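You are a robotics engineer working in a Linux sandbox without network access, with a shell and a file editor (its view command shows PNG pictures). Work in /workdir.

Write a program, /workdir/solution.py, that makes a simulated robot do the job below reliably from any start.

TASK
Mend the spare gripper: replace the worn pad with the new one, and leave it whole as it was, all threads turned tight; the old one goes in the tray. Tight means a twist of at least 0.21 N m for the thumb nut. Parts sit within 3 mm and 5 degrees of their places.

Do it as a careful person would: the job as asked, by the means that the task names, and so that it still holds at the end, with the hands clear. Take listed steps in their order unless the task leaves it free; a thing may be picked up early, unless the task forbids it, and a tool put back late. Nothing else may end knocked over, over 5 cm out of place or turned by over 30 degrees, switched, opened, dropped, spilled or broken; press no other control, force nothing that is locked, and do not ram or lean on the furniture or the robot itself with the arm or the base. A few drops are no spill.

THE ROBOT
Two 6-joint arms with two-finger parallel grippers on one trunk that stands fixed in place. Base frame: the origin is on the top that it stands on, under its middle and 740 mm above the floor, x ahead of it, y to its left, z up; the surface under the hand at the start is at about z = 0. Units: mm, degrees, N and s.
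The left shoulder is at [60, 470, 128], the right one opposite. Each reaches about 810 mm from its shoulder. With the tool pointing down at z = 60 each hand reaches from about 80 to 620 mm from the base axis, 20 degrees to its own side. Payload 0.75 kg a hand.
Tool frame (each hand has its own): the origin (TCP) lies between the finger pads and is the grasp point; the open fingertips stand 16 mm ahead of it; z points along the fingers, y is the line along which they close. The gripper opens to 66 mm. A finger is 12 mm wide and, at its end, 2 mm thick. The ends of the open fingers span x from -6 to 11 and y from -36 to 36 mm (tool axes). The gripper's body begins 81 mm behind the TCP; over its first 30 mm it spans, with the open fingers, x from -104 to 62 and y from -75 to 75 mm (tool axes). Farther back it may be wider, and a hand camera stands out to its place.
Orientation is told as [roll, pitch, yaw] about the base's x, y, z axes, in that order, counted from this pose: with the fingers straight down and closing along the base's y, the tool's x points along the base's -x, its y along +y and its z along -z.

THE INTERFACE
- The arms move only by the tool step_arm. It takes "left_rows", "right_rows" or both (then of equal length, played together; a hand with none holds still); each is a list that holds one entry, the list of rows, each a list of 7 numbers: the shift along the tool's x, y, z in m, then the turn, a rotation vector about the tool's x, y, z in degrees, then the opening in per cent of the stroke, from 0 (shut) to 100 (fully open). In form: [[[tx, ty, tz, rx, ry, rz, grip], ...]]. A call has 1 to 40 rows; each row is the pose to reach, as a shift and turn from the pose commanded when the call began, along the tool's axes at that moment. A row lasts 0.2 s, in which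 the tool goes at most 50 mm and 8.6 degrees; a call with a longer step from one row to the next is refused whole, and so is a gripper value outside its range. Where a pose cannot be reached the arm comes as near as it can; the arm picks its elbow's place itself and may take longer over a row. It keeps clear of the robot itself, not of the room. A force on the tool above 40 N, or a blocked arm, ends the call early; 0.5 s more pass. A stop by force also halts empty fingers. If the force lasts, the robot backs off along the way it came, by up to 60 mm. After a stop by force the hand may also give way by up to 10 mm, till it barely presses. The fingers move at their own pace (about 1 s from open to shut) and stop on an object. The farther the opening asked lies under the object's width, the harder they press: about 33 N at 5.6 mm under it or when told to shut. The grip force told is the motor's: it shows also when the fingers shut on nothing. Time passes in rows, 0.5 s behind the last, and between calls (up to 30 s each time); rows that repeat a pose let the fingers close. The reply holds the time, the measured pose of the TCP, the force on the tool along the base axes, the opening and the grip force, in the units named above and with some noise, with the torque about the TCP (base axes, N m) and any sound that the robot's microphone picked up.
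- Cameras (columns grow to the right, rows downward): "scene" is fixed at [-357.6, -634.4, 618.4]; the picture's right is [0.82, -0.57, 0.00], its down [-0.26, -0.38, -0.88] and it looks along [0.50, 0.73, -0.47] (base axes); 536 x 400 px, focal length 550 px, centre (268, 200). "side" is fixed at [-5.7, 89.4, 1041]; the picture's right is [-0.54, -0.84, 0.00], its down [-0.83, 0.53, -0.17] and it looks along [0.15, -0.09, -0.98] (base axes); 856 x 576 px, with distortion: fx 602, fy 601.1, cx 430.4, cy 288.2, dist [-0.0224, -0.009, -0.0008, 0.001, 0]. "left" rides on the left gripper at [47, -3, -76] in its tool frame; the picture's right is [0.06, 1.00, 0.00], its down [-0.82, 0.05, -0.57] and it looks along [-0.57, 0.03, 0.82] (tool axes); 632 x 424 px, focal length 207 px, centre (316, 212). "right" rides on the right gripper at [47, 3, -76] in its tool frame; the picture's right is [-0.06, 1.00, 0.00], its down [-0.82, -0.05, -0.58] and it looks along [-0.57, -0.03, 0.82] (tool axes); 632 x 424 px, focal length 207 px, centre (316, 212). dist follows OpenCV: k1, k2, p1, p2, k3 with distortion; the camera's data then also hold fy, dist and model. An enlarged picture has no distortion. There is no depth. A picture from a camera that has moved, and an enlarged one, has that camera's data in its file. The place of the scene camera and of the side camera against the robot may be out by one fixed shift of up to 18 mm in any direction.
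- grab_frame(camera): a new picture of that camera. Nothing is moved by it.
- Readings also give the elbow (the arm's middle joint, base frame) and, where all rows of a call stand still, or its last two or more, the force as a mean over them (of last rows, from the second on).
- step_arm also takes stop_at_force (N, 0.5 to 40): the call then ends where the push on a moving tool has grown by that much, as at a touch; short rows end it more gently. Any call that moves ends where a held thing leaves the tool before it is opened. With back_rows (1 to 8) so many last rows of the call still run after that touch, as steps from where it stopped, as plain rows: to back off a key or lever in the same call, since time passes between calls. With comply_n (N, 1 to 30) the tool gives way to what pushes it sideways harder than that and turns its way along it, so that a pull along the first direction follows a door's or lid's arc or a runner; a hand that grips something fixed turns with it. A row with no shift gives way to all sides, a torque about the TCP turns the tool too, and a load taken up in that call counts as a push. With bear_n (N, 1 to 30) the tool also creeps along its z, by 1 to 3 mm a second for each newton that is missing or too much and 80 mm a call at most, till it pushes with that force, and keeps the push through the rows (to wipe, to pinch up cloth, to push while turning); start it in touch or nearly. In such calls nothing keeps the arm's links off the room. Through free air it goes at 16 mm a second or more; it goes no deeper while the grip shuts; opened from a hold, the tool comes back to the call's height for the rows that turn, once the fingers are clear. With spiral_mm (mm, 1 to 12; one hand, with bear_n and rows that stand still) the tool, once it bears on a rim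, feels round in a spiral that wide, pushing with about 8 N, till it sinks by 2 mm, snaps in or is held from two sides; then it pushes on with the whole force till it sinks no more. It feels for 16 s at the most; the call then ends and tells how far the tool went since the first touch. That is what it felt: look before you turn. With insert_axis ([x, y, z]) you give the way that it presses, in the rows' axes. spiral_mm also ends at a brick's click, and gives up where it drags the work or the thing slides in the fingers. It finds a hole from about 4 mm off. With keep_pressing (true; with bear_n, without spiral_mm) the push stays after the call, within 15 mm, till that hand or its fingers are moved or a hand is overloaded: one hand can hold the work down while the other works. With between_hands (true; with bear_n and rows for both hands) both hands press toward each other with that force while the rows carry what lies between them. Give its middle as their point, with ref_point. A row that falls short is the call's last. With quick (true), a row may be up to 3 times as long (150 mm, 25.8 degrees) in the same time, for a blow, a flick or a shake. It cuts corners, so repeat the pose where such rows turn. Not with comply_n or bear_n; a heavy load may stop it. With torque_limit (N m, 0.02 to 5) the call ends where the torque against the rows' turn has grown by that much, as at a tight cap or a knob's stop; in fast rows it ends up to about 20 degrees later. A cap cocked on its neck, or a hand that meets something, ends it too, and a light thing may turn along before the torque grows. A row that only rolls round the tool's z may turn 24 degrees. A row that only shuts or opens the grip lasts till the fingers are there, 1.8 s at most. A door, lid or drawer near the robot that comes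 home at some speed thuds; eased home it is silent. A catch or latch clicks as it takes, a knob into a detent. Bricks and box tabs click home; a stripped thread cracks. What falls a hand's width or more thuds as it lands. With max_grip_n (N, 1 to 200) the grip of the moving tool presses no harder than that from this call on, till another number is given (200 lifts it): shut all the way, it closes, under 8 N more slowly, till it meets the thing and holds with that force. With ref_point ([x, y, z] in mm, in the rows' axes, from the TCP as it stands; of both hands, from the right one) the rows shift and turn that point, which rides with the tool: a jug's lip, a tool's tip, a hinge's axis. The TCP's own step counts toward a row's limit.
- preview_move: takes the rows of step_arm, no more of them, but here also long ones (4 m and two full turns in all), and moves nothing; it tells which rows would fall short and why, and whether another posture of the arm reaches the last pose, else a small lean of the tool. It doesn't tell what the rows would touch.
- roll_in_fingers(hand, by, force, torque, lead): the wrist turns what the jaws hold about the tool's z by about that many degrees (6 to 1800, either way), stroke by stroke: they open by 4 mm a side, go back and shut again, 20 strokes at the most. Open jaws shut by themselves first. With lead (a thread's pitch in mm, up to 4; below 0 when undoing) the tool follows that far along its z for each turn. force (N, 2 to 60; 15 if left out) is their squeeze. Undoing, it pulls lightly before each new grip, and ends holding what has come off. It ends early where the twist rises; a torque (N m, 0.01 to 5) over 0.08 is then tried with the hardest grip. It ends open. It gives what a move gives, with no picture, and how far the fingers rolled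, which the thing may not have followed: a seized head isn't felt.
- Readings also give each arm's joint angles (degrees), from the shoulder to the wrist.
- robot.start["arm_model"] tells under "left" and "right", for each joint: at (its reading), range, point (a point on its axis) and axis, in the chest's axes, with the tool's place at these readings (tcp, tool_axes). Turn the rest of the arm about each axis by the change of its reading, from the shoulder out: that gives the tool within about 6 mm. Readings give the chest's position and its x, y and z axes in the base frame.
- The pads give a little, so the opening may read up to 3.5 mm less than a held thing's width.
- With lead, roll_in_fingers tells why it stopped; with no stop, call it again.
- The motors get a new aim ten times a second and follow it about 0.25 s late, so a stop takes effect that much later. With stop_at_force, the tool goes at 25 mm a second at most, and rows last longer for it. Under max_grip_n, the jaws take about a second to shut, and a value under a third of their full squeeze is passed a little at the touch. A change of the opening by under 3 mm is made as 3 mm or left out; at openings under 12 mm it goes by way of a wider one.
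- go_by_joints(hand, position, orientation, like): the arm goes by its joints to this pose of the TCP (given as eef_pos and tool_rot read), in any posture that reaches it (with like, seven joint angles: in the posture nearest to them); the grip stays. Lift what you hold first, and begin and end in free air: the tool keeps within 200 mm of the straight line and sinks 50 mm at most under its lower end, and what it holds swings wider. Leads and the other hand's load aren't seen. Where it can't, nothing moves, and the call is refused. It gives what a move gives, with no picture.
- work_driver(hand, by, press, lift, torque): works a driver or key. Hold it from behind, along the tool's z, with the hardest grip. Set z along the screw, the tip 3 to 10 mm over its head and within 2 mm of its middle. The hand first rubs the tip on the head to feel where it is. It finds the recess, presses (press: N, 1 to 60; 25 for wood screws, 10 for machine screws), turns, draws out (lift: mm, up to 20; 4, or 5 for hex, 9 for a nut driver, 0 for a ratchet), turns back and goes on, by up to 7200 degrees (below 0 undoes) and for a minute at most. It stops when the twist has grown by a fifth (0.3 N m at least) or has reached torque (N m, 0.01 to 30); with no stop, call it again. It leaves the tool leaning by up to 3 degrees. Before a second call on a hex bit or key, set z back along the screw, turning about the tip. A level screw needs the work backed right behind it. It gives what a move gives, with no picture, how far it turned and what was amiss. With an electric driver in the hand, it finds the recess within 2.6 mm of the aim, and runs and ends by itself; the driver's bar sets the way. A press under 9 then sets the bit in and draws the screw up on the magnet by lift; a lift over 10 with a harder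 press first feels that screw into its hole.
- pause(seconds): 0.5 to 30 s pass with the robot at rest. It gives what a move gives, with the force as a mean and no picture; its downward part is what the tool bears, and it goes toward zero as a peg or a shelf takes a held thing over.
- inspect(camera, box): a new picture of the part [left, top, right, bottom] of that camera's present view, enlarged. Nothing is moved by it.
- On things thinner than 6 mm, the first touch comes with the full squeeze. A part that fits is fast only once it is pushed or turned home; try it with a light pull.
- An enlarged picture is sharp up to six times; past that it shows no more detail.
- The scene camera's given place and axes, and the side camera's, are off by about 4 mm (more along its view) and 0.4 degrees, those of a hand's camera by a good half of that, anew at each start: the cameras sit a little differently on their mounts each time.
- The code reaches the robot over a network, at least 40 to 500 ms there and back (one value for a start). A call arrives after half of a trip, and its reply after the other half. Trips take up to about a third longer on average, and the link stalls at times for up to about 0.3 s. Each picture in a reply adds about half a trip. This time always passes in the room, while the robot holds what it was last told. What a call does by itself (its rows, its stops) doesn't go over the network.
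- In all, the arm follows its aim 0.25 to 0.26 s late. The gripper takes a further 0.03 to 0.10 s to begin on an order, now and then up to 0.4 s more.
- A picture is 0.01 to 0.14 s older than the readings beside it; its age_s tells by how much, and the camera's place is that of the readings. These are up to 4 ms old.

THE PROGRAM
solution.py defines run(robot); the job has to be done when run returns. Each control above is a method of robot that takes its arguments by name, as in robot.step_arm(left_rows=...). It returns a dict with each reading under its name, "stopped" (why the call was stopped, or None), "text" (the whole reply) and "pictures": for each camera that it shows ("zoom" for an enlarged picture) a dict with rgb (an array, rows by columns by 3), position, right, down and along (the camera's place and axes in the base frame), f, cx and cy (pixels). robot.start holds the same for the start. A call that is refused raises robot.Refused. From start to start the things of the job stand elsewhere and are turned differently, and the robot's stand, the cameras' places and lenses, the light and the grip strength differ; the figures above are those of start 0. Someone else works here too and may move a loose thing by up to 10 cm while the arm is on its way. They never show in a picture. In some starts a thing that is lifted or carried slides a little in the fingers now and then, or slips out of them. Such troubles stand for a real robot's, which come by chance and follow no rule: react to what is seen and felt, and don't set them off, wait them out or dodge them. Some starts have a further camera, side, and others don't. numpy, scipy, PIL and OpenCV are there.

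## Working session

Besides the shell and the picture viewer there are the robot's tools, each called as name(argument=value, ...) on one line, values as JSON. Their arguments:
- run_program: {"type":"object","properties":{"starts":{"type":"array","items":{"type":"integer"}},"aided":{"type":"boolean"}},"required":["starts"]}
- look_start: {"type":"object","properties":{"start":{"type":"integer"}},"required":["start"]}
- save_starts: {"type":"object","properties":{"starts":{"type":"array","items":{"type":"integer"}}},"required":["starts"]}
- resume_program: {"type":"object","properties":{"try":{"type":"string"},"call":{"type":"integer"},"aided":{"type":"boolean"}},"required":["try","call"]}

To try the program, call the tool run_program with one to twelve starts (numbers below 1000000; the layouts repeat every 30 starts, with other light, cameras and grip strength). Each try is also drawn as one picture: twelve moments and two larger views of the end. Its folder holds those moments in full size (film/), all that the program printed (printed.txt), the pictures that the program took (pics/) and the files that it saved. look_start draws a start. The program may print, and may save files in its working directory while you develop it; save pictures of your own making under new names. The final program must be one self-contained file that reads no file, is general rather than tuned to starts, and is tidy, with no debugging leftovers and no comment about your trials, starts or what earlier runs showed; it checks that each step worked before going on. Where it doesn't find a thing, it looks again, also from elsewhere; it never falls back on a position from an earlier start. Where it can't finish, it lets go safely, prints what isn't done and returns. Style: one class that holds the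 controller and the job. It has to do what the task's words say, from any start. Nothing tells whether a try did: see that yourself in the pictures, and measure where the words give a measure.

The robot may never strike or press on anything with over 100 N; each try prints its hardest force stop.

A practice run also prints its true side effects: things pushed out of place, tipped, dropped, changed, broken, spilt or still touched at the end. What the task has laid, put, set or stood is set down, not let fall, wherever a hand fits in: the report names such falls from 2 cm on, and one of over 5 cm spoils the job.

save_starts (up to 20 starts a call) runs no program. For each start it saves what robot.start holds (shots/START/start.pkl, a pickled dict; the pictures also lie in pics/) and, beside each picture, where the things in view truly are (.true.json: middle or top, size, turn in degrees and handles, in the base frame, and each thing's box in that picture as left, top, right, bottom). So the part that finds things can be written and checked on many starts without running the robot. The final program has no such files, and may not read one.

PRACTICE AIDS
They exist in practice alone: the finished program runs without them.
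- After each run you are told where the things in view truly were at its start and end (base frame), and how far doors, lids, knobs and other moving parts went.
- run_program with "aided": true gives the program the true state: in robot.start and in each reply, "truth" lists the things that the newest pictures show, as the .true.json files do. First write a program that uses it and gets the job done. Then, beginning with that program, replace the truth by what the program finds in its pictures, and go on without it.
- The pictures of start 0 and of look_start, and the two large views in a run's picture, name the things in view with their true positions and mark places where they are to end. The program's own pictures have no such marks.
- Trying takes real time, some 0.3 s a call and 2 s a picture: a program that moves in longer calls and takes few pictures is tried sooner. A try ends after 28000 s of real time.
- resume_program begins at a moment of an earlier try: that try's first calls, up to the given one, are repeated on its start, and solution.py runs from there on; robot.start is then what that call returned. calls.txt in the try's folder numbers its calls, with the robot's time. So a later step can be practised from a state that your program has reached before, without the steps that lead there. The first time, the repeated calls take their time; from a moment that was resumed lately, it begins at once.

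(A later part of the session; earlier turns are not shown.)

```bash
cd /workdir && cat src/e_plan.py
```

```text
    # ------------------------------------------------------------ planning

    def shoulder(self, hand):
        return apply(self.chest, self.model[hand]["point"][1])

    def outward(self, hand, T):
        """The level direction from the shoulder to a pose."""
        way = (T[:3, 3] - self.shoulder(hand)) * (1, 1, 0)
        return way / np.linalg.norm(way)

    def reaches(self, hand, goal):
        """Whether the arm gets the tool to a pose with some joint range to spare, and past the trunk."""
        wrist = goal @ pose((0, 0, -200))
        if clearance(np.linspace(self.shoulder(hand), wrist[:3, 3], 30) * (1, 1, 0) + (0, 0, 300), ROBOT[2:3]) < 55:
            return False
        way = self.outward(hand, wrist)
        angles = np.array([np.degrees(np.arctan2(way[1], way[0])) * self.model[hand]["axis"][0][2], 10, 90, 0, 80, 0])
        T, J = self.forward(hand, angles)
        angles[5] = (yaw_of(goal) - yaw_of(T)) * np.sign(J[5, 5])
        angles = self.solve(hand, goal, angles)
        if angles is None:
            return False
        angles[5] = (angles[5] + 180) % 360 - 180
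        return angles[2] > 20 and self.in_range(hand, angles, 4.0)

    def aloft(self, hand, T, height):
        """The pose straight above T at a height, leaning outward as far as the arm's reach asks; or None."""
        T = at_height(T, max(height, T[2, 3]))
        axis = np.cross(self.outward(hand, T), (0, 0, 1))
        poses = (twist(np.r_[0, 0, 0, axis * lean], apply(T, TIP)) @ T for lean in range(0, 41, 5))
        return next((T for T in poses if self.reaches(hand, T)), None)

    def bulk(self, hand):
        """Points on the hand and on what it holds, in the tool frame."""
        points = hand_points(max(self.now[hand + "_opening"], self.opening[hand]))
        if hand in self.held:
            name, in_hand = self.held[hand]
            points = np.vstack([points, *(s["samples"][::8] for s in moved(PARTS[name]["shape"], in_hand))])
        return points

    def travel(self, hand, goal):
        """Go to a pose by a way that keeps clear of everything known, with the other hand out of the way."""
        other = HANDS[hand == "left"]
        if goal is not OUTLOOKS[hand][0] and np.linalg.norm(gap(OUTLOOKS[other][0], self.tool(other))[:3]) > 60:
            self.go_home(other)
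        angles, here = self.angles(hand) + self.zero[hand], self.tool(hand)
        points, solids = self.bulk(hand), [LOW_THINGS] + (ROBOT if self.rig is None else self.obstacles())
        margins = [min(15, *(clearance(apply(T, points), [s]) - 3 for T in (here, goal))) for s in solids]
        routes = [[goal]]
        for height, detour in itertools.product((130, 190, 230, 290, 340), (False, True)):
            up, over = self.aloft(hand, here, height), self.aloft(hand, goal, height)
            front = pose((210, (here[1, 3] + goal[1, 3]) / 2, height), goal[:3, :3])
            routes.append([up, self.aloft(hand, front, height), over, goal] if detour else [up, over, goal])
        for route in routes:
            path = [angles]
            for stop in route:
                leg = None if stop is None else self.path(hand, path[-1], stop, 40)
                if leg is None:
                    break
                swept = np.vstack([apply(self.forward(hand, q)[0], points) for q in (*leg, *(leg[1:] + leg[:-1]) / 2)])
                if any(clearance(swept, [s]) < margin for s, margin in zip(solids, margins)):
                    break
                path += list(leg[1:]) if np.abs(leg[-1] - leg[0]).max() > 0.05 else []
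            else:
                return self.run_free(hand, np.array(path)) if len(path) > 1 else None
        raise Trouble(f"the {hand} hand has no clear way to {goal[:3, 3].round()}")

    def room(self, hand, name, T, hold, least, solids):
        """The room in mm between solids and the open hand as it grips a part at T; 0 if it has less than least."""
        goal, points = T @ hold, hand_points(finger_gap(name, hold) + 16)
        if goal[2, 2] > -0.6 or np.linalg.norm(goal[:3, 3] - self.shoulder(hand)) > 780:
            return 0
        if (apply(goal, points)[:, 2] < np.where(points[:, 2] < -20, 12, 1.5)).any():
            return 0
        room = clearance(apply(goal, points), solids)
        return room if room > least and all(self.reaches(hand, raised(goal, z)) for z in (0, 40)) else 0

    def holds(self, name, T):
        """The grasps of a part at T that have the fingers level with each other, as (awkwardness, grasp)."""
        found = []
        for yaw, tilt in itertools.product(PARTS[name]["yaws"], range(-180, 180, 15)):
            hold = grasp(name, yaw, tilt)
            goal, points = T @ hold, hand_points(finger_gap(name, hold) + 16)
            lean = 180 - tilt_of(goal)
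            if abs(goal[2, 1]) < 0.3 and lean < 53:
                lowest = apply(goal, points[points[:, 2] > 0])[:, 2].min()
                hold = inv(T) @ raised(goal, np.clip(3 - lowest, 0, 4))
                if clearance(apply(hold, points), PARTS[name]["shape"]) > 1.5:
                    found.append((0.2 * lean + 0.2 * (40 - finger_gap(name, hold)) + 0.5 * (yaw != 90), hold))
        return found

    def grips(self, name, T, least=4):
        """The ways to pick up a part at T, best first, as (hand, grasp)."""
        found, solids = [], self.obstacles(name)
        for hand, (awkward, hold) in itertools.product(HANDS, self.holds(name, T)):
            room = self.room(hand, name, T, hold, least, solids)
            if room:
                away = np.linalg.norm(gap(T @ hold @ pose((0, 0, -STANDOFF)), self.tool(hand)))
                found.append((min(room, 14) - awkward + 3 * (away < 25) - away / 500, hand, hold))
        return [(hand, hold) for _, hand, hold in sorted(found, key=lambda grip: -grip[0])]

    def suits(self, hand, name, hold):
        """Whether a part can be put where it belongs with this hand and grasp."""
        if name == "worn pad":
            return self.tray_place(hand, hold) is not None
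        if name == "nut":
            off_axis = np.hypot(*apply(inv(hold), PARTS[name]["grip"])[:2])
            return hand == "right" and tilt_of(hold) > 175 and off_axis < 2.8
        seat = self.rig @ pose(PARTS[name]["seat"])
        return self.room(hand, name, seat, hold, 0.5, self.obstacles(name)) > 0

    def tray_place(self, hand, hold):
        """The worn pad's pose in the middle of the tray, with the fingers opening along its length; or None."""
        tray, solids = self.loose["tray"], self.obstacles("tray", "worn pad")
        for rest in sorted(PAD["rests"], key=lambda rest: (pose(turn=rest) @ hold)[2, 2]):
            for yaw in (90, -90, 0, 180):
                yaw += yaw_of(tray) - yaw_of(pose(turn=rest) @ hold)
                T = resting("worn pad", rest, tray[:3, 3] + (0, 0, 4), yaw)
                if self.room(hand, "worn pad", T, hold, 8, solids):
                    return T
        return None

    def spots(self, name, radius):
        """Places on the table that were seen to be bare all round."""
        disc = cv2.getStructuringElement(cv2.MORPH_ELLIPSE, (2 * (radius // 10) + 1,) * 2)
        bare = cv2.erode(self.free.reshape(GROUND_SHAPE).astype(np.uint8), disc, borderValue=0).ravel() > 0
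        solids = self.obstacles(name)
        return [p for p in GROUND[bare & (GROUND[:, 0] % 20 == 0) & (GROUND[:, 1] % 20 == 0)]
                if clearance(p[None] + (0, 0, 5), solids) > radius]

    def placing(self, hand, name, hold, rest):
        """Where this grasp can set a part down in a rest so that it can be fitted from there; or None."""
        if (pose(turn=rest) @ hold)[2, 2] > -0.6:
            return None
        solids, wish = self.obstacles(name), apply(self.rig, (-110, -90, 0))
        wanted = sorted(self.holds(name, pose((0, 0, 50))), key=lambda found: found[0])
        wanted = [g for _, g in wanted if name != "worn pad" and self.suits("right", name, g)][:6]
        for radius, least in ((50, 25), (40, 12), (30, 5)):
            spots = [p for p in self.spots(name, radius) if np.linalg.norm(p - self.shoulder(hand)) < 660]
            for spot in sorted(spots, key=lambda p: np.linalg.norm(p - wish))[:60]:
                for yaw in (90, 0, -90, 180, 45, -45, 135, -135):
                    T = resting(name, rest, spot, yaw - yaw_of(pose(turn=rest) @ hold))
                    if self.room(hand, name, T, hold, least, solids) and (any(rest) or not wanted or any(
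                            self.room("right", name, T, g, least, solids) for g in wanted)):
                        return T
        return None

    def next_grip(self, name):
        """The hand and grasp to pick a loose part up with, and where to set it down if they do not suit its place."""
        T = self.loose[name]
        grips = self.grips(name, T) or self.grips(name, T, 1)
        for hand, hold in grips:
            if self.suits(hand, name, hold):
                return hand, hold, None
        rests = [rest for rest in PARTS[name]["rests"] if not any(rest) or np.linalg.norm(rest) < tilt_of(T) - 30]
        for rest, (hand, hold) in itertools.product(rests, grips):
            place = self.placing(hand, name, hold, rest)
            if place is not None:
                return hand, hold, place
        raise Trouble(f"the {name} lies where neither hand can take it")
```

```bash
cd /workdir && cat src/f_job.py; cat dev/wrap.py dev/full.py
```

```text
    # ------------------------------------------------------------ handling

    def take(self, hand, name, T, hold):
        """From above it, grip the part that was just seen at T, and lift it."""
        goal = T @ hold
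        above = (inv(goal) @ self.tool(hand))[2, 3]
        self.opening[hand] = finger_gap(name, hold) + 16
        self.move(hand, goal @ pose((0, 0, above + 2)), 10)
        if self.follow(hand, self.way_to(hand, goal, 5), stop_at_force=15)[0]:
            raise Trouble(f"the fingers met something on their way to the {name}")
        self.settle(hand, goal, side=0.9)
        self.close_on(hand, name, finger_gap(name, hold))
        self.carry(hand, name, T)
        self.lift(hand, 40)
        self.sight_held(hand)

    def close_on(self, hand, name, width):
        if not width - 4.5 < self.set_fingers(hand, 0) < width + 2:
            raise Trouble(f"the fingers did not close on the {name}")

    def carry(self, hand, name, T):
        """Count the part that was gripped at T as held."""
        in_hand = inv(self.tool(hand)) @ T
        in_hand[1, 3] -= apply(in_hand, PARTS[name]["grip"])[1]
        self.held[hand] = name, in_hand
        self.loose.pop(name, None)
        self.on_rig = [other for other in self.on_rig if other != name]

    def lift(self, hand, height):
        T = self.tool(hand)
        above = self.aloft(hand, T, T[2, 3] + height)
        self.move(hand, raised(T, height) if above is None else above, 6)

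    def release(self, hand):
        name, in_hand = self.held.pop(hand)
        self.set_fingers(hand, finger_gap(name, inv(in_hand)) + 14)

    def hover(self, hand, T, height):
        """Carry the held part to above a pose."""
        goal = T @ inv(self.held[hand][1])
        above = self.aloft(hand, goal, goal[2, 3] + height)
        self.travel(hand, raised(goal, height) if above is None else above)

    def set_down(self, hand, T):
        """From above it, set the held part down at a pose."""
        name = self.held[hand][0]
        self.sight_held(hand)
        goal = T @ inv(self.held[hand][1])
        self.move(hand, raised(goal, 9), 12)
        self.lower(hand, goal, 3.5)
        if self.tool(hand)[2, 3] > goal[2, 3] + 6:
            raise Trouble(f"something is in the way of the {name}")
        self.loose[name] = at_height(self.tool(hand) @ self.held[hand][1], T[2, 3])
        self.release(hand)
        self.lift(hand, 50)

    def park(self, hand, T=None):
        """Set the held part down on the table, at T if that is still bare."""
        name, in_hand = self.held[hand]
        for _ in range(3):
            for rest in PARTS[name]["rests"]:
                T = self.placing(hand, name, inv(in_hand), rest) if T is None else T
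            if T is None:
                break
            self.hover(hand, T, 65)
            self.review(self.with_load(self.look(hand)))
            if clearance(apply(T @ inv(in_hand), self.bulk(hand)), self.obstacles()) > 3:
                return self.set_down(hand, T)
            T = None
        raise Trouble(f"there is no room on the table for the {name}")

    def fetch(self, name):
        """Pick a loose part up, in a grasp that suits its place, or else set it down so that it can be."""
        for _ in range(5):
            if name not in self.loose:
                self.search(name)
            hand, hold, _ = self.next_grip(name)
            self.opening[hand] = STROKE
            self.travel(hand, self.loose[name] @ hold @ pose((0, 0, -STANDOFF)))
            T = self.sight(hand, name)
            if T is None:
                del self.loose[name]
                continue
            self.loose[name] = T
            chosen, hold, place = self.next_grip(name)
            if chosen == hand and np.linalg.norm(gap(T @ hold @ pose((0, 0, -STANDOFF)), self.tool(hand))) < 25:
                self.take(hand, name, T, hold)
                return None if place is None else self.park(hand, place)
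        raise Trouble(f"the {name} could not be picked up")

    def search(self, name):
        """Look for a thing from one outlook after another."""
        for k, hand in itertools.product(range(len(OUTLOOKS["right"])), ("right", "left")):
            self.travel(hand, OUTLOOKS[hand][k])
            if self.note(name, [self.with_load(self.look(hand))]):
                return
        raise Trouble(f"the {name} was not found")

    def go_home(self, hand):
        self.travel(hand, OUTLOOKS[hand][0])

    def visit_rig(self, hand, place):
        """Bring the tool to a pose in the spare gripper's frame; returns that frame as seen from there, and the view."""
        self.travel(hand, self.rig @ place)
        rig, views = self.sight_rig(hand)
        self.gauge_joints(views[-1], rig)
        view = self.posed(views[-1])
        return view["tool"] @ inv(views[-1]["tool"]) @ rig, view

    # ------------------------------------------------------------ the nut

    def wind(self, hand, angle):
        """Roll the wrist to an angle from the middle of its range."""
        self.roll(hand, angle - self.aim[hand][5] * self.roll_sign(hand))

    def nut_pose(self, rig):
        return raised(rig @ pose(PARTS["nut"]["seat"]), self.rise)

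    def reach_nut(self, hand):
        """Put the open fingers round the nut on its stud; returns the spare gripper's frame."""
        hold = self.nut_pose(np.eye(4)) @ grasp("nut")
        self.opening[hand] = 44
        rig, _ = self.visit_rig(hand, raised(hold, 25))
        self.move(hand, rig @ hold, 5)
        return rig

    def grip_nut(self, hand, rig, angle):
        """Grip the nut on its stud afresh, with the wrist at an angle."""
        self.set_fingers(hand, 42)
        self.wind(hand, angle)
        self.settle(hand, self.nut_pose(rig) @ grasp("nut", yaw_of(inv(rig) @ self.tool(hand))), side=1.5)
        self.close_on(hand, "nut", 30)

    def turn_nut(self, hand, by, step, **options):
        """Turn the gripped nut, clockwise for more than 0; returns why the turn was stopped, or None."""
        before = self.angles(hand)[5]
        stopped = self.roll(hand, by, step, **options)
        turns = (self.angles(hand)[5] - before) * self.roll_sign(hand) / 360
        self.rise = min(self.rise - turns * PITCH, THREAD)
        return stopped

    def comes_free(self, hand):
        """Pull lightly on what is gripped, and tell whether it follows."""
        aim, T = self.aim[hand], self.tool(hand)
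        self.follow(hand, self.way_to(hand, raised(T, 4), 4))
        if self.bearing(hand) > -5 and self.tool(hand)[2, 3] > T[2, 3] + 1:
            return True
        self.play(hand, [aim])
        return False

    def undo_nut(self, hand):
        self.visit_rig(hand, downward((-20, 20, 200), 50))
        rig = self.reach_nut(hand)
        for _ in range(14):
            self.grip_nut(hand, rig, SWEEP / 2)
            in_hand = inv(self.tool(hand)) @ self.nut_pose(rig)
            self.turn_nut(hand, -SWEEP, 24)
            if self.rise > THREAD - 2 and self.comes_free(hand):
                self.carry(hand, "nut", self.tool(hand) @ in_hand)
                return self.lift(hand, 30)
        raise Trouble("the nut does not come off")

    def start_nut(self, hand):
        """Set the held nut on the stud, and turn it until the thread holds it."""
        self.travel(hand, self.rig @ downward((0, 0, 150), 90))
        self.wind(hand, -SWEEP / 2)
        in_hand = self.held[hand][1]
        self.held[hand] = "nut", in_hand @ level((0, 0, 0), -yaw_of(inv(self.rig) @ self.tool(hand) @ in_hand))
        goal = self.line_up(hand)
        self.sink(hand, goal[2, 3] + THREAD - 4, 6)
        if self.tool(hand)[2, 3] < goal[2, 3] + THREAD - 4:
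            raise Trouble("the nut has missed the stud")
        self.rise = THREAD
        if self.turn_nut(hand, SWEEP, 12, torque_limit=0.15) or self.comes_free(hand):
            self.wind(hand, -SWEEP / 2)
            raise Trouble("the nut has not taken the thread")
        self.release(hand)
        self.on_rig.append("nut")
        self.lift(hand, 25)

    def tighten_nut(self, hand):
        rig = self.reach_nut(hand)
        for _ in range(12):
            self.grip_nut(hand, rig, -SWEEP / 2)
            if self.turn_nut(hand, SWEEP, 12, torque_limit=0.12) and self.twist_home(hand, rig):
                self.set_fingers(hand, 44)
                self.lift(hand, 30)
                self.rise, self.tight = 0.0, True
                return
            self.rise = max(self.rise, 0)
        raise Trouble("the nut does not get tight")

    def twist_home(self, hand, rig):
        """Turn the nut on in small steps, and tell whether it has taken the full twist."""
        self.grip_nut(hand, rig, -SWEEP / 4)
        twists = [0.0, 0.0]
        for _ in range(16):
            self.turn_nut(hand, 2.5, 2.5)
            twists.append(self.now[hand + "_moment"][2])
            if np.mean(twists[-2:]) > TWIST:
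                return True
        return np.median(twists[-5:]) > 0.8 * TWIST

    # ------------------------------------------------------------ the other steps

    def survey(self):
        """Look the table over, and gauge the cameras and arms on the way."""
        views = []
        for hand in HANDS:
            self.go_home(hand)
        for hand in ("right", "left"):
            for k, outlook in enumerate(OUTLOOKS[hand]):
                sighted = any(sighting[0] == hand for sighting in self.sightings)
                if k > 2 and sighted and hand in self.gauged:
                    break
                self.travel(hand, outlook)
                if hand not in self.gauged:
                    self.gauge_camera(hand)
                views.append(self.look(hand))
                rig = self.find_rig(views[-1]) if hand in self.gauged else None
                if rig is not None:
                    self.gauge_joints(views[-1], rig)
        if len({sighting[0] for sighting in self.sightings}) < 2:
            raise Trouble("the spare gripper was not found")
        views = [self.posed(view) for view in views]
        self.leaflet = self.find_leaflet(views)
        self.free = np.any([on_ground(view, colour_mask(view, "table"), GROUND) for view in views], axis=0)
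        for name in ("tray", "new pad"):
            self.note(name, views)

    def take_off(self, hand, name):
        seat, hold = pose(PARTS[name]["seat"]), grasp(name)
        self.opening[hand] = finger_gap(name, hold) + 16
        rig, _ = self.visit_rig(hand, at_height(seat @ hold, 146))
        self.take(hand, name, rig @ seat, hold)

    def sight_tray(self, hand):
        """Look at the tray from above."""
        for _ in range(3):
            if "tray" not in self.loose:
                self.search("tray")
            above = self.aloft(hand, downward(self.loose["tray"][:3, 3] + (0, 40, 0), 90), 170)
            if above is None:
                break
            self.travel(hand, above)
            before, T = self.loose.pop("tray"), self.sight(hand, "tray")
            if T is not None:
                self.loose["tray"] = T
                if np.linalg.norm(gap(T, before)[:3]) < 45:
                    return
        raise Trouble("the tray is not to be seen")

    def discard(self, hand):
        self.sight_tray(hand)
        T = self.tray_place(hand, inv(self.held[hand][1]))
        if T is None:
            return self.park(hand)
        self.hover(hand, T, 60)
        self.set_down(hand, T)
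        self.check_tray(hand)

    def check_tray(self, hand):
        """Look whether the worn pad is in the tray."""
        self.opening[hand] = STROKE
        self.sight_tray(hand)
        view = self.look(hand)
        places = [place for place, _ in patches(view, colour_mask(view, "brown"), 25, 300, PAD["area"][1])]
        self.binned = any((np.abs(apply(inv(self.loose["tray"]), place)[:2]) < (55, 45)).all() for place in places)

    def line_up(self, hand):
        """Bring the held part just above its place on the jaw; returns the tool's pose with the part at its seat."""
        name, in_hand = self.held[hand]
        part, seat = PARTS[name], pose(PARTS[name]["seat"])
        rig, _ = self.visit_rig(hand, raised(seat, part["entry"] + 12) @ inv(in_hand))
        self.sight_held(hand)
        in_hand = self.held[hand][1]
        if not self.suits(hand, name, inv(in_hand)):
            raise Trouble(f"the {name} has slid in the fingers")
        goal = rig @ seat @ inv(in_hand)
        self.move(hand, raised(goal, part["entry"] + 4), 4)
        self.settle(hand, raised(goal, part["entry"] + 4), apply(in_hand, part["nose"]), side=0.45, height=2)
        return goal

    def put_on(self, hand):
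        """Slide the held pad or keeper down to its seat."""
        name = self.held[hand][0]
        goal = self.line_up(hand)
        inside = goal[2, 3] + PARTS[name]["entry"] - 4
        self.sink(hand, inside, 8)
        if self.tool(hand)[2, 3] > inside + 1:
            down = -self.tool(hand)[2, :3]
            self.send(hand, [[0] * 7] * 5, bear_n=8, spiral_mm=3, insert_axis=down.tolist())
            self.take_up(hand)
        if self.tool(hand)[2, 3] < inside + 2:
            self.lower(hand, goal, 7)
        if self.tool(hand)[2, 3] > goal[2, 3] + 2.5:
            raise Trouble(f"the {name} does not go down to its seat")
        self.release(hand)
        self.on_rig.append(name)
        self.lift(hand, 40)
        self.check_seats(hand, [name])

    def check_seats(self, hand, names):
        """Look whether parts are at their seats."""
        rig, view = self.visit_rig(hand, inv(self.rig) @ self.tool(hand))
        for name in names:
            error = self.seat_error(view, rig, name)
            if error is None or np.abs(error).max() > 2.5:
                raise Trouble(f"the {name} is not at its seat")

    # ------------------------------------------------------------ the job

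    def step(self):
        """Do what the state of the work asks for next; returns whether the job is done."""
        stripped = "worn pad" not in self.on_rig
        missing = [name for name in ("new pad", "keeper", "nut") if name not in self.on_rig]
        if self.held:
            (hand, (name, in_hand)), = self.held.items()
            if name == "worn pad":
                self.discard(hand)
            elif not stripped or name != missing[0] or not self.suits(hand, name, inv(in_hand)):
                self.park(hand)
            elif name == "nut":
                self.start_nut(hand)
            else:
                self.put_on(hand)
        elif not stripped:
            self.undo_nut("right") if "nut" in self.on_rig else self.take_off("right", self.on_rig[-1])
        elif not self.binned:
            self.fetch("worn pad")
        elif missing:
            self.fetch(missing[0])
        elif not self.tight:
            self.tighten_nut("right")
        else:
            self.check_seats("right", self.on_rig)
            self.check_tray("right")
            return self.binned
        return False

    def recover(self):
        """After a step has failed: get the hands clear, and find out what they still hold."""
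        for hand in HANDS:
            if hand in self.held and not self.holding(hand):
                self.held.pop(hand)
            if hand not in self.held and self.opening[hand] < STROKE:
                self.set_fingers(hand, min(max(self.now[hand + "_opening"] + 12, self.opening[hand]), STROKE))
            if self.tool(hand)[2, 3] < 200:
                self.lift(hand, 45)

    def work(self):
        self.survey()
        troubles = 0
        for _ in range(60):
            try:
                if self.step():
                    return
            except Trouble as trouble:
                troubles += 1
                if troubles > 12:
                    raise
                print(f"Trying again: {trouble}.")
                self.recover()
        raise Trouble("too many steps were needed")


# ================================================================ development wrapper
import builtins, pickle, time
np.set_printoptions(precision=2, suppress=True, linewidth=170)
T0 = time.time()
_LOG = open('log.txt', 'w')
def log(*a): builtins.print(*a, file=_LOG, flush=True)
class Dev(Mender):
    def __init__(self, robot):
        self.rec = []; self.npic = 0; self.ncall = 0
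        super().__init__(robot)
    def call(self, control, **arguments):
        r = super().call(control, **arguments)
        self.ncall += 1
        self.rec.append((control, arguments, {k: v for k, v in r.items() if k != 'pictures'}))
        return r
    def show(self, hand, tag=''):
        r = self.now
        T = self.tool(hand)
        log(tag, 'c', self.ncall, 't', r['time'], 'tool', T[:3, 3], 'yaw %.1f' % yaw_of(T), 'lag', self.aim[hand] - self.angles(hand), 'F', r[hand + '_wrist_force'], r[hand + '_moment'], 'g', r[hand + '_opening'], r[hand + '_finger_force'], r['stopped'])
    def truth(self, name, pick=min):
        return pick([t for t in self.now['truth'] if t['name'] == name], key=lambda t: t['centre'][1])
    def checkpoint(self, name):
        d = {k: v for k, v in self.__dict__.items() if k not in ('robot', 'rec')}
        pickle.dump(d, open('cp_%s_%d.pkl' % (name, self.ncall), 'wb')); log('=== checkpoint', name, self.ncall, 't', self.now['time'], 'real %.0f' % (time.time() - T0))
    @classmethod
    def restore(cls, robot, path):
        m = cls.__new__(cls); m.__dict__.update(pickle.load(open(path, 'rb'))); m.robot = robot; m.rec = []; m.now.update(robot.start); return m
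    def settle(self, hand, goal, point=TIP, **kw):
        n = self.ncall; super().settle(hand, goal, point, **kw)
        log('  settle', self.ncall - n, gap(goal @ pose(point), self.tool(hand) @ pose(point)))
    def lower(self, hand, goal, force, *a, **kw):
        n = self.ncall; r = super().lower(hand, goal, force, *a, **kw)
        log('  lower', self.ncall - n, gap(goal, self.tool(hand)), 'F', self.now[hand + '_wrist_force'], self.now['stopped']); return r
    def sink(self, hand, floor, force):
        n = self.ncall; T = self.tool(hand); super().sink(hand, floor, force)
        log('  sink', self.ncall - n, gap(self.tool(hand) @ pose(TIP), T @ pose(TIP)), 'over floor %.1f' % (self.tool(hand)[2, 3] - floor), 'F', self.now[hand + '_wrist_force'])
    def sight(self, hand, name):
        T = super().sight(hand, name); log('  sight', hand, name, None if T is None else (T[:3, 3], 'yaw %.1f tilt %.1f' % (yaw_of(T), tilt_of(T))))
        if T is not None: self.tr(name, T)
        return T
    def note(self, name, views):
        r = super().note(name, views)
        if r: T = self.loose[name]; log('  note', name, T[:3, 3], 'yaw %.1f tilt %.1f' % (yaw_of(T), tilt_of(T)))
        return r
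    def next_grip(self, name):
        h, g, p = r = super().next_grip(name); log('  next_grip', name, h, 'yaw %.0f tilt %.0f' % (yaw_of(g), 180 - tilt_of(g)), None if p is None else (p[:3, 3], 'tilt %.0f' % tilt_of(p))); return r
    def seat_error(self, view, rig, name, *a):
        e = super().seat_error(view, rig, name, *a); log('  seat_error', name, e); return e
    def turn_nut(self, hand, by, step, **kw):
        r = super().turn_nut(hand, by, step, **kw); log('  turn', by, 'rise %.2f' % self.rise, 'F', self.now[hand + '_wrist_force'], 'M', self.now[hand + '_moment'][2], 'g', self.now[hand + '_opening'], self.now[hand + '_finger_force']); return r
    def comes_free(self, hand):
        r = super().comes_free(hand); log('  free?', r, [x[2].get(hand + '_wrist_force') for x in self.rec[-2:]]); return r
    def step(self):
        self.nstep = getattr(self, 'nstep', 0) + 1
        self.checkpoint('s%02d' % self.nstep); log('STEP', self.on_rig, 'held', {h: n for h, (n, _) in self.held.items()}, 'loose', {n: T[:3, 3].round().tolist() for n, T in self.loose.items()}, 'binned', self.binned)
        try: return super().step()
        except Trouble as e: log('TROUBLE', self.ncall, e); self.checkpoint('t%02d' % self.nstep); raise
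    def sight_held(self, hand):
        super().sight_held(hand); n, T = self.held[hand]
        log('  held', n, apply(inv(T), TIP), 'tool z in part', T[2, :3], 'open', self.now[hand + '_opening']); self.tr(n, self.tool(hand) @ T)
    def tr(self, n, T):
        if not self.now.get('truth'): return
        c = apply(T, {'nut': (0, 0, 9), 'keeper': (0, 6, 5), 'tray': (0, 0, 15)}.get(n, (0, -6.5, 26)))
        L = [t for t in self.now['truth'] if t['name'] == {'nut': 'thumb nut', 'keeper': 'pad keeper'}.get(n, n) and 'centre' in t]
        if L:
            t = min(L, key=lambda t: np.linalg.norm(t['centre'] - c))
            log('     truth', n, t['centre'], t['yaw'], t['tilt'], 'mine-true', c - t['centre'], 'yaw %.1f tilt %.1f' % ((yaw_of(T) - 90 - t['yaw'] + 180) % 360 - 180, tilt_of(T)))
    def gauge_joints(self, view, rig):
        super().gauge_joints(view, rig); log('  zero', view['hand'], self.zero[view['hand']], 'rig', self.rig[:2, 3], '%.2f' % yaw_of(self.rig))
    def send(self, hand, rows, **kw):
        r = super().send(hand, rows, **kw)
        if r: log('  STOP', self.ncall, r, self.now[hand + '_wrist_force'])
        tail = self.now['text'].split('chest axes')[-1].split('\n', 1)[1:]
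        if tail and tail[0].strip() and tail[0].strip() != r: log('  TEXT', self.ncall, tail[0].strip()[:300])
        return r
    def save(self):
        pickle.dump(self.rec, open('rec.pkl', 'wb'))


_fit = fit
NF = [0]
def fit(views, solids, guess, others, spread, centre, reach):
    T, share = _fit(views, solids, guess, others, spread, centre, reach)
    NF[0] += 1
    ims = []
    for v in views:
        im = np.ascontiguousarray(np.clip((v['rgb'][:, :, ::-1] / 255.) ** 0.75 * 280, 0, 255).astype(np.uint8))
        for TT, col in ((guess, (0, 0, 255)), (T, (0, 255, 0))):
            P, n, st = outline(v, moved(solids, TT), others)
            for u in project(v, P) if len(P) else []: cv2.circle(im, (int((u[0] - .5) * 8), int((u[1] - .5) * 8)), 4, col, -1, cv2.LINE_AA, 3)
        cv2.putText(im, '%d %.2f' % (NF[0], share), (4, 16), 0, .5, (0, 255, 255))
        ims.append(cv2.resize(im, (632, 424)) if im.shape[:2] != (424, 632) else im)
    cv2.imwrite('fit%03d.jpg' % NF[0], np.hstack(ims), [1, 88])
    c = pose(centre)
    log('  fit', NF[0], 'share %.2f' % share, 'moved', gap(T @ c, guess @ c), 'at', T[:3, 3], 'yaw %.1f tilt %.1f' % (yaw_of(T), tilt_of(T)))
    return T, share
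def run(robot):
    m = Dev(robot)
    try:
        m.work()
        for h in HANDS: m.go_home(h)
        print('done'); log('DONE')
    except Trouble as e: print('not done', e); log('FAILED', e)
    finally: m.save()
```

```bash
cd /workdir && ls runs | tail -8; ls runs/017_start0 | head -50; cat runs/017_start0/log.txt; echo ------; tail -30 runs/017_start18/log.txt
```

```text
013_start5
014_start2
015_start2
016_start2
017_start0
017_start18
017_start24
017_start5
calls.txt
film
film.png
fit001.jpg
fit002.jpg
fit003.jpg
fit004.jpg
fit005.jpg
fit006.jpg
fit007.jpg
fit008.jpg
fit009.jpg
fit010.jpg
fit011.jpg
log.txt
pics
printed.txt
rec.pkl
solution.py
  fit 1 share 0.64 moved [-2.2  -1.51  0.01  0.   -0.   -0.  ] at [ 216.6  -343.01  329.81] yaw 0.1 tilt 179.5
  fit 2 share 0.61 moved [-2.28 -1.53  0.12  0.   -0.   -0.  ] at [ 296.32 -180.83  340.62] yaw -0.2 tilt 179.8
  fit 3 share 0.68 moved [-2.28 -1.56  0.11  0.   -0.   -0.  ] at [ 147.82 -192.86  351.81] yaw -0.1 tilt 179.5
  fit 4 share 0.65 moved [-2.3  -1.54  0.19  0.   -0.   -0.  ] at [ 225.9  -131.14  320.19] yaw -0.2 tilt 179.6
  fit 5 share 0.59 moved [-2.29 -1.58  0.17  0.   -0.   -0.  ] at [  57.91 -261.28  350.17] yaw 0.1 tilt 179.1
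  fit 6 share 0.76 moved [ 1.31 -1.88 -0.94  0.    0.   -0.  ] at [ 221.81 -132.38  296.76] yaw 89.9 tilt 179.6
  fit 7 share 0.61 moved [ 1.56 -2.19 -0.14  0.    0.   -0.  ] at [ 332.76 -332.79  338.06] yaw 90.3 tilt 179.1
  fit 8 share 1.00 moved [-0.49 -1.1  -2.48  0.    0.   -0.  ] at [219.01 340.3  326.02] yaw 0.3 tilt 179.9
  fit 9 share 0.87 moved [-1.13  0.54  3.23 -0.83 -0.15 -0.39] at [221.74 -33.86   4.67] yaw 0.2 tilt 0.8
  zero left [ 0.    0.05 -0.   -0.49  0.5   0.  ] rig [221.87 -27.38] 0.34
  fit 10 share 0.85 moved [ 1.02  0.68  0.91 -0.19  0.23 -0.08] at [220.97 -27.67   1.23] yaw 0.3 tilt 0.3
  zero left [-0.    0.23 -0.15 -0.66  0.45 -0.19] rig [222.53 -27.31] 0.16
  fit 11 share 0.84 moved [-0.67  0.34  0.69 -0.22 -0.14  0.05] at [223.11 -28.2    1.06] yaw 0.3 tilt 0.3
  zero left [ 0.    0.26 -0.13 -0.58  0.49 -0.1 ] rig [222.27 -27.42] 0.28
FAILED the spare gripper was not found
------
=== checkpoint t10 116 t 234.4 real 251
=== checkpoint s11 117 t 236.8 real 253
STEP ['worn pad'] held {} loose {'tray': [281.0, -214.0, 0.0], 'new pad': [413.0, 75.0, 0.0], 'nut': [201.0, -120.0, 0.0], 'keeper': [162.0, -66.0, 0.0]} binned False
TROUBLE 117 the right hand has no clear way to [319.  33. 146.]
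=== checkpoint t11 117 t 236.8 real 254
=== checkpoint s12 118 t 239.3 real 256
STEP ['worn pad'] held {} loose {'tray': [281.0, -214.0, 0.0], 'new pad': [413.0, 75.0, 0.0], 'nut': [201.0, -120.0, 0.0], 'keeper': [162.0, -66.0, 0.0]} binned False
TROUBLE 118 the right hand has no clear way to [319.  33. 146.]
=== checkpoint t12 118 t 239.3 real 257
=== checkpoint s13 119 t 241.8 real 259
STEP ['worn pad'] held {} loose {'tray': [281.0, -214.0, 0.0], 'new pad': [413.0, 75.0, 0.0], 'nut': [201.0, -120.0, 0.0], 'keeper': [162.0, -66.0, 0.0]} binned False
TROUBLE 119 the right hand has no clear way to [319.  33. 146.]
=== checkpoint t13 119 t 241.8 real 260
=== checkpoint s14 120 t 244.2 real 262
STEP ['worn pad'] held {} loose {'tray': [281.0, -214.0, 0.0], 'new pad': [413.0, 75.0, 0.0], 'nut': [201.0, -120.0, 0.0], 'keeper': [162.0, -66.0, 0.0]} binned False
TROUBLE 120 the right hand has no clear way to [319.  33. 146.]
=== checkpoint t14 120 t 244.2 real 263
=== checkpoint s15 121 t 246.7 real 264
STEP ['worn pad'] held {} loose {'tray': [281.0, -214.0, 0.0], 'new pad': [413.0, 75.0, 0.0], 'nut': [201.0, -120.0, 0.0], 'keeper': [162.0, -66.0, 0.0]} binned False
TROUBLE 121 the right hand has no clear way to [319.  33. 146.]
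=== checkpoint t15 121 t 246.7 real 266
=== checkpoint s16 122 t 249.2 real 267
STEP ['worn pad'] held {} loose {'tray': [281.0, -214.0, 0.0], 'new pad': [413.0, 75.0, 0.0], 'nut': [201.0, -120.0, 0.0], 'keeper': [162.0, -66.0, 0.0]} binned False
TROUBLE 122 the right hand has no clear way to [319.  33. 146.]
=== checkpoint t16 122 t 249.2 real 269
=== checkpoint s17 123 t 251.7 real 270
STEP ['worn pad'] held {} loose {'tray': [281.0, -214.0, 0.0], 'new pad': [413.0, 75.0, 0.0], 'nut': [201.0, -120.0, 0.0], 'keeper': [162.0, -66.0, 0.0]} binned False
TROUBLE 123 the right hand has no clear way to [319.  33. 146.]
=== checkpoint t17 123 t 251.7 real 271
FAILED the right hand has no clear way to [319.  33. 146.]
```

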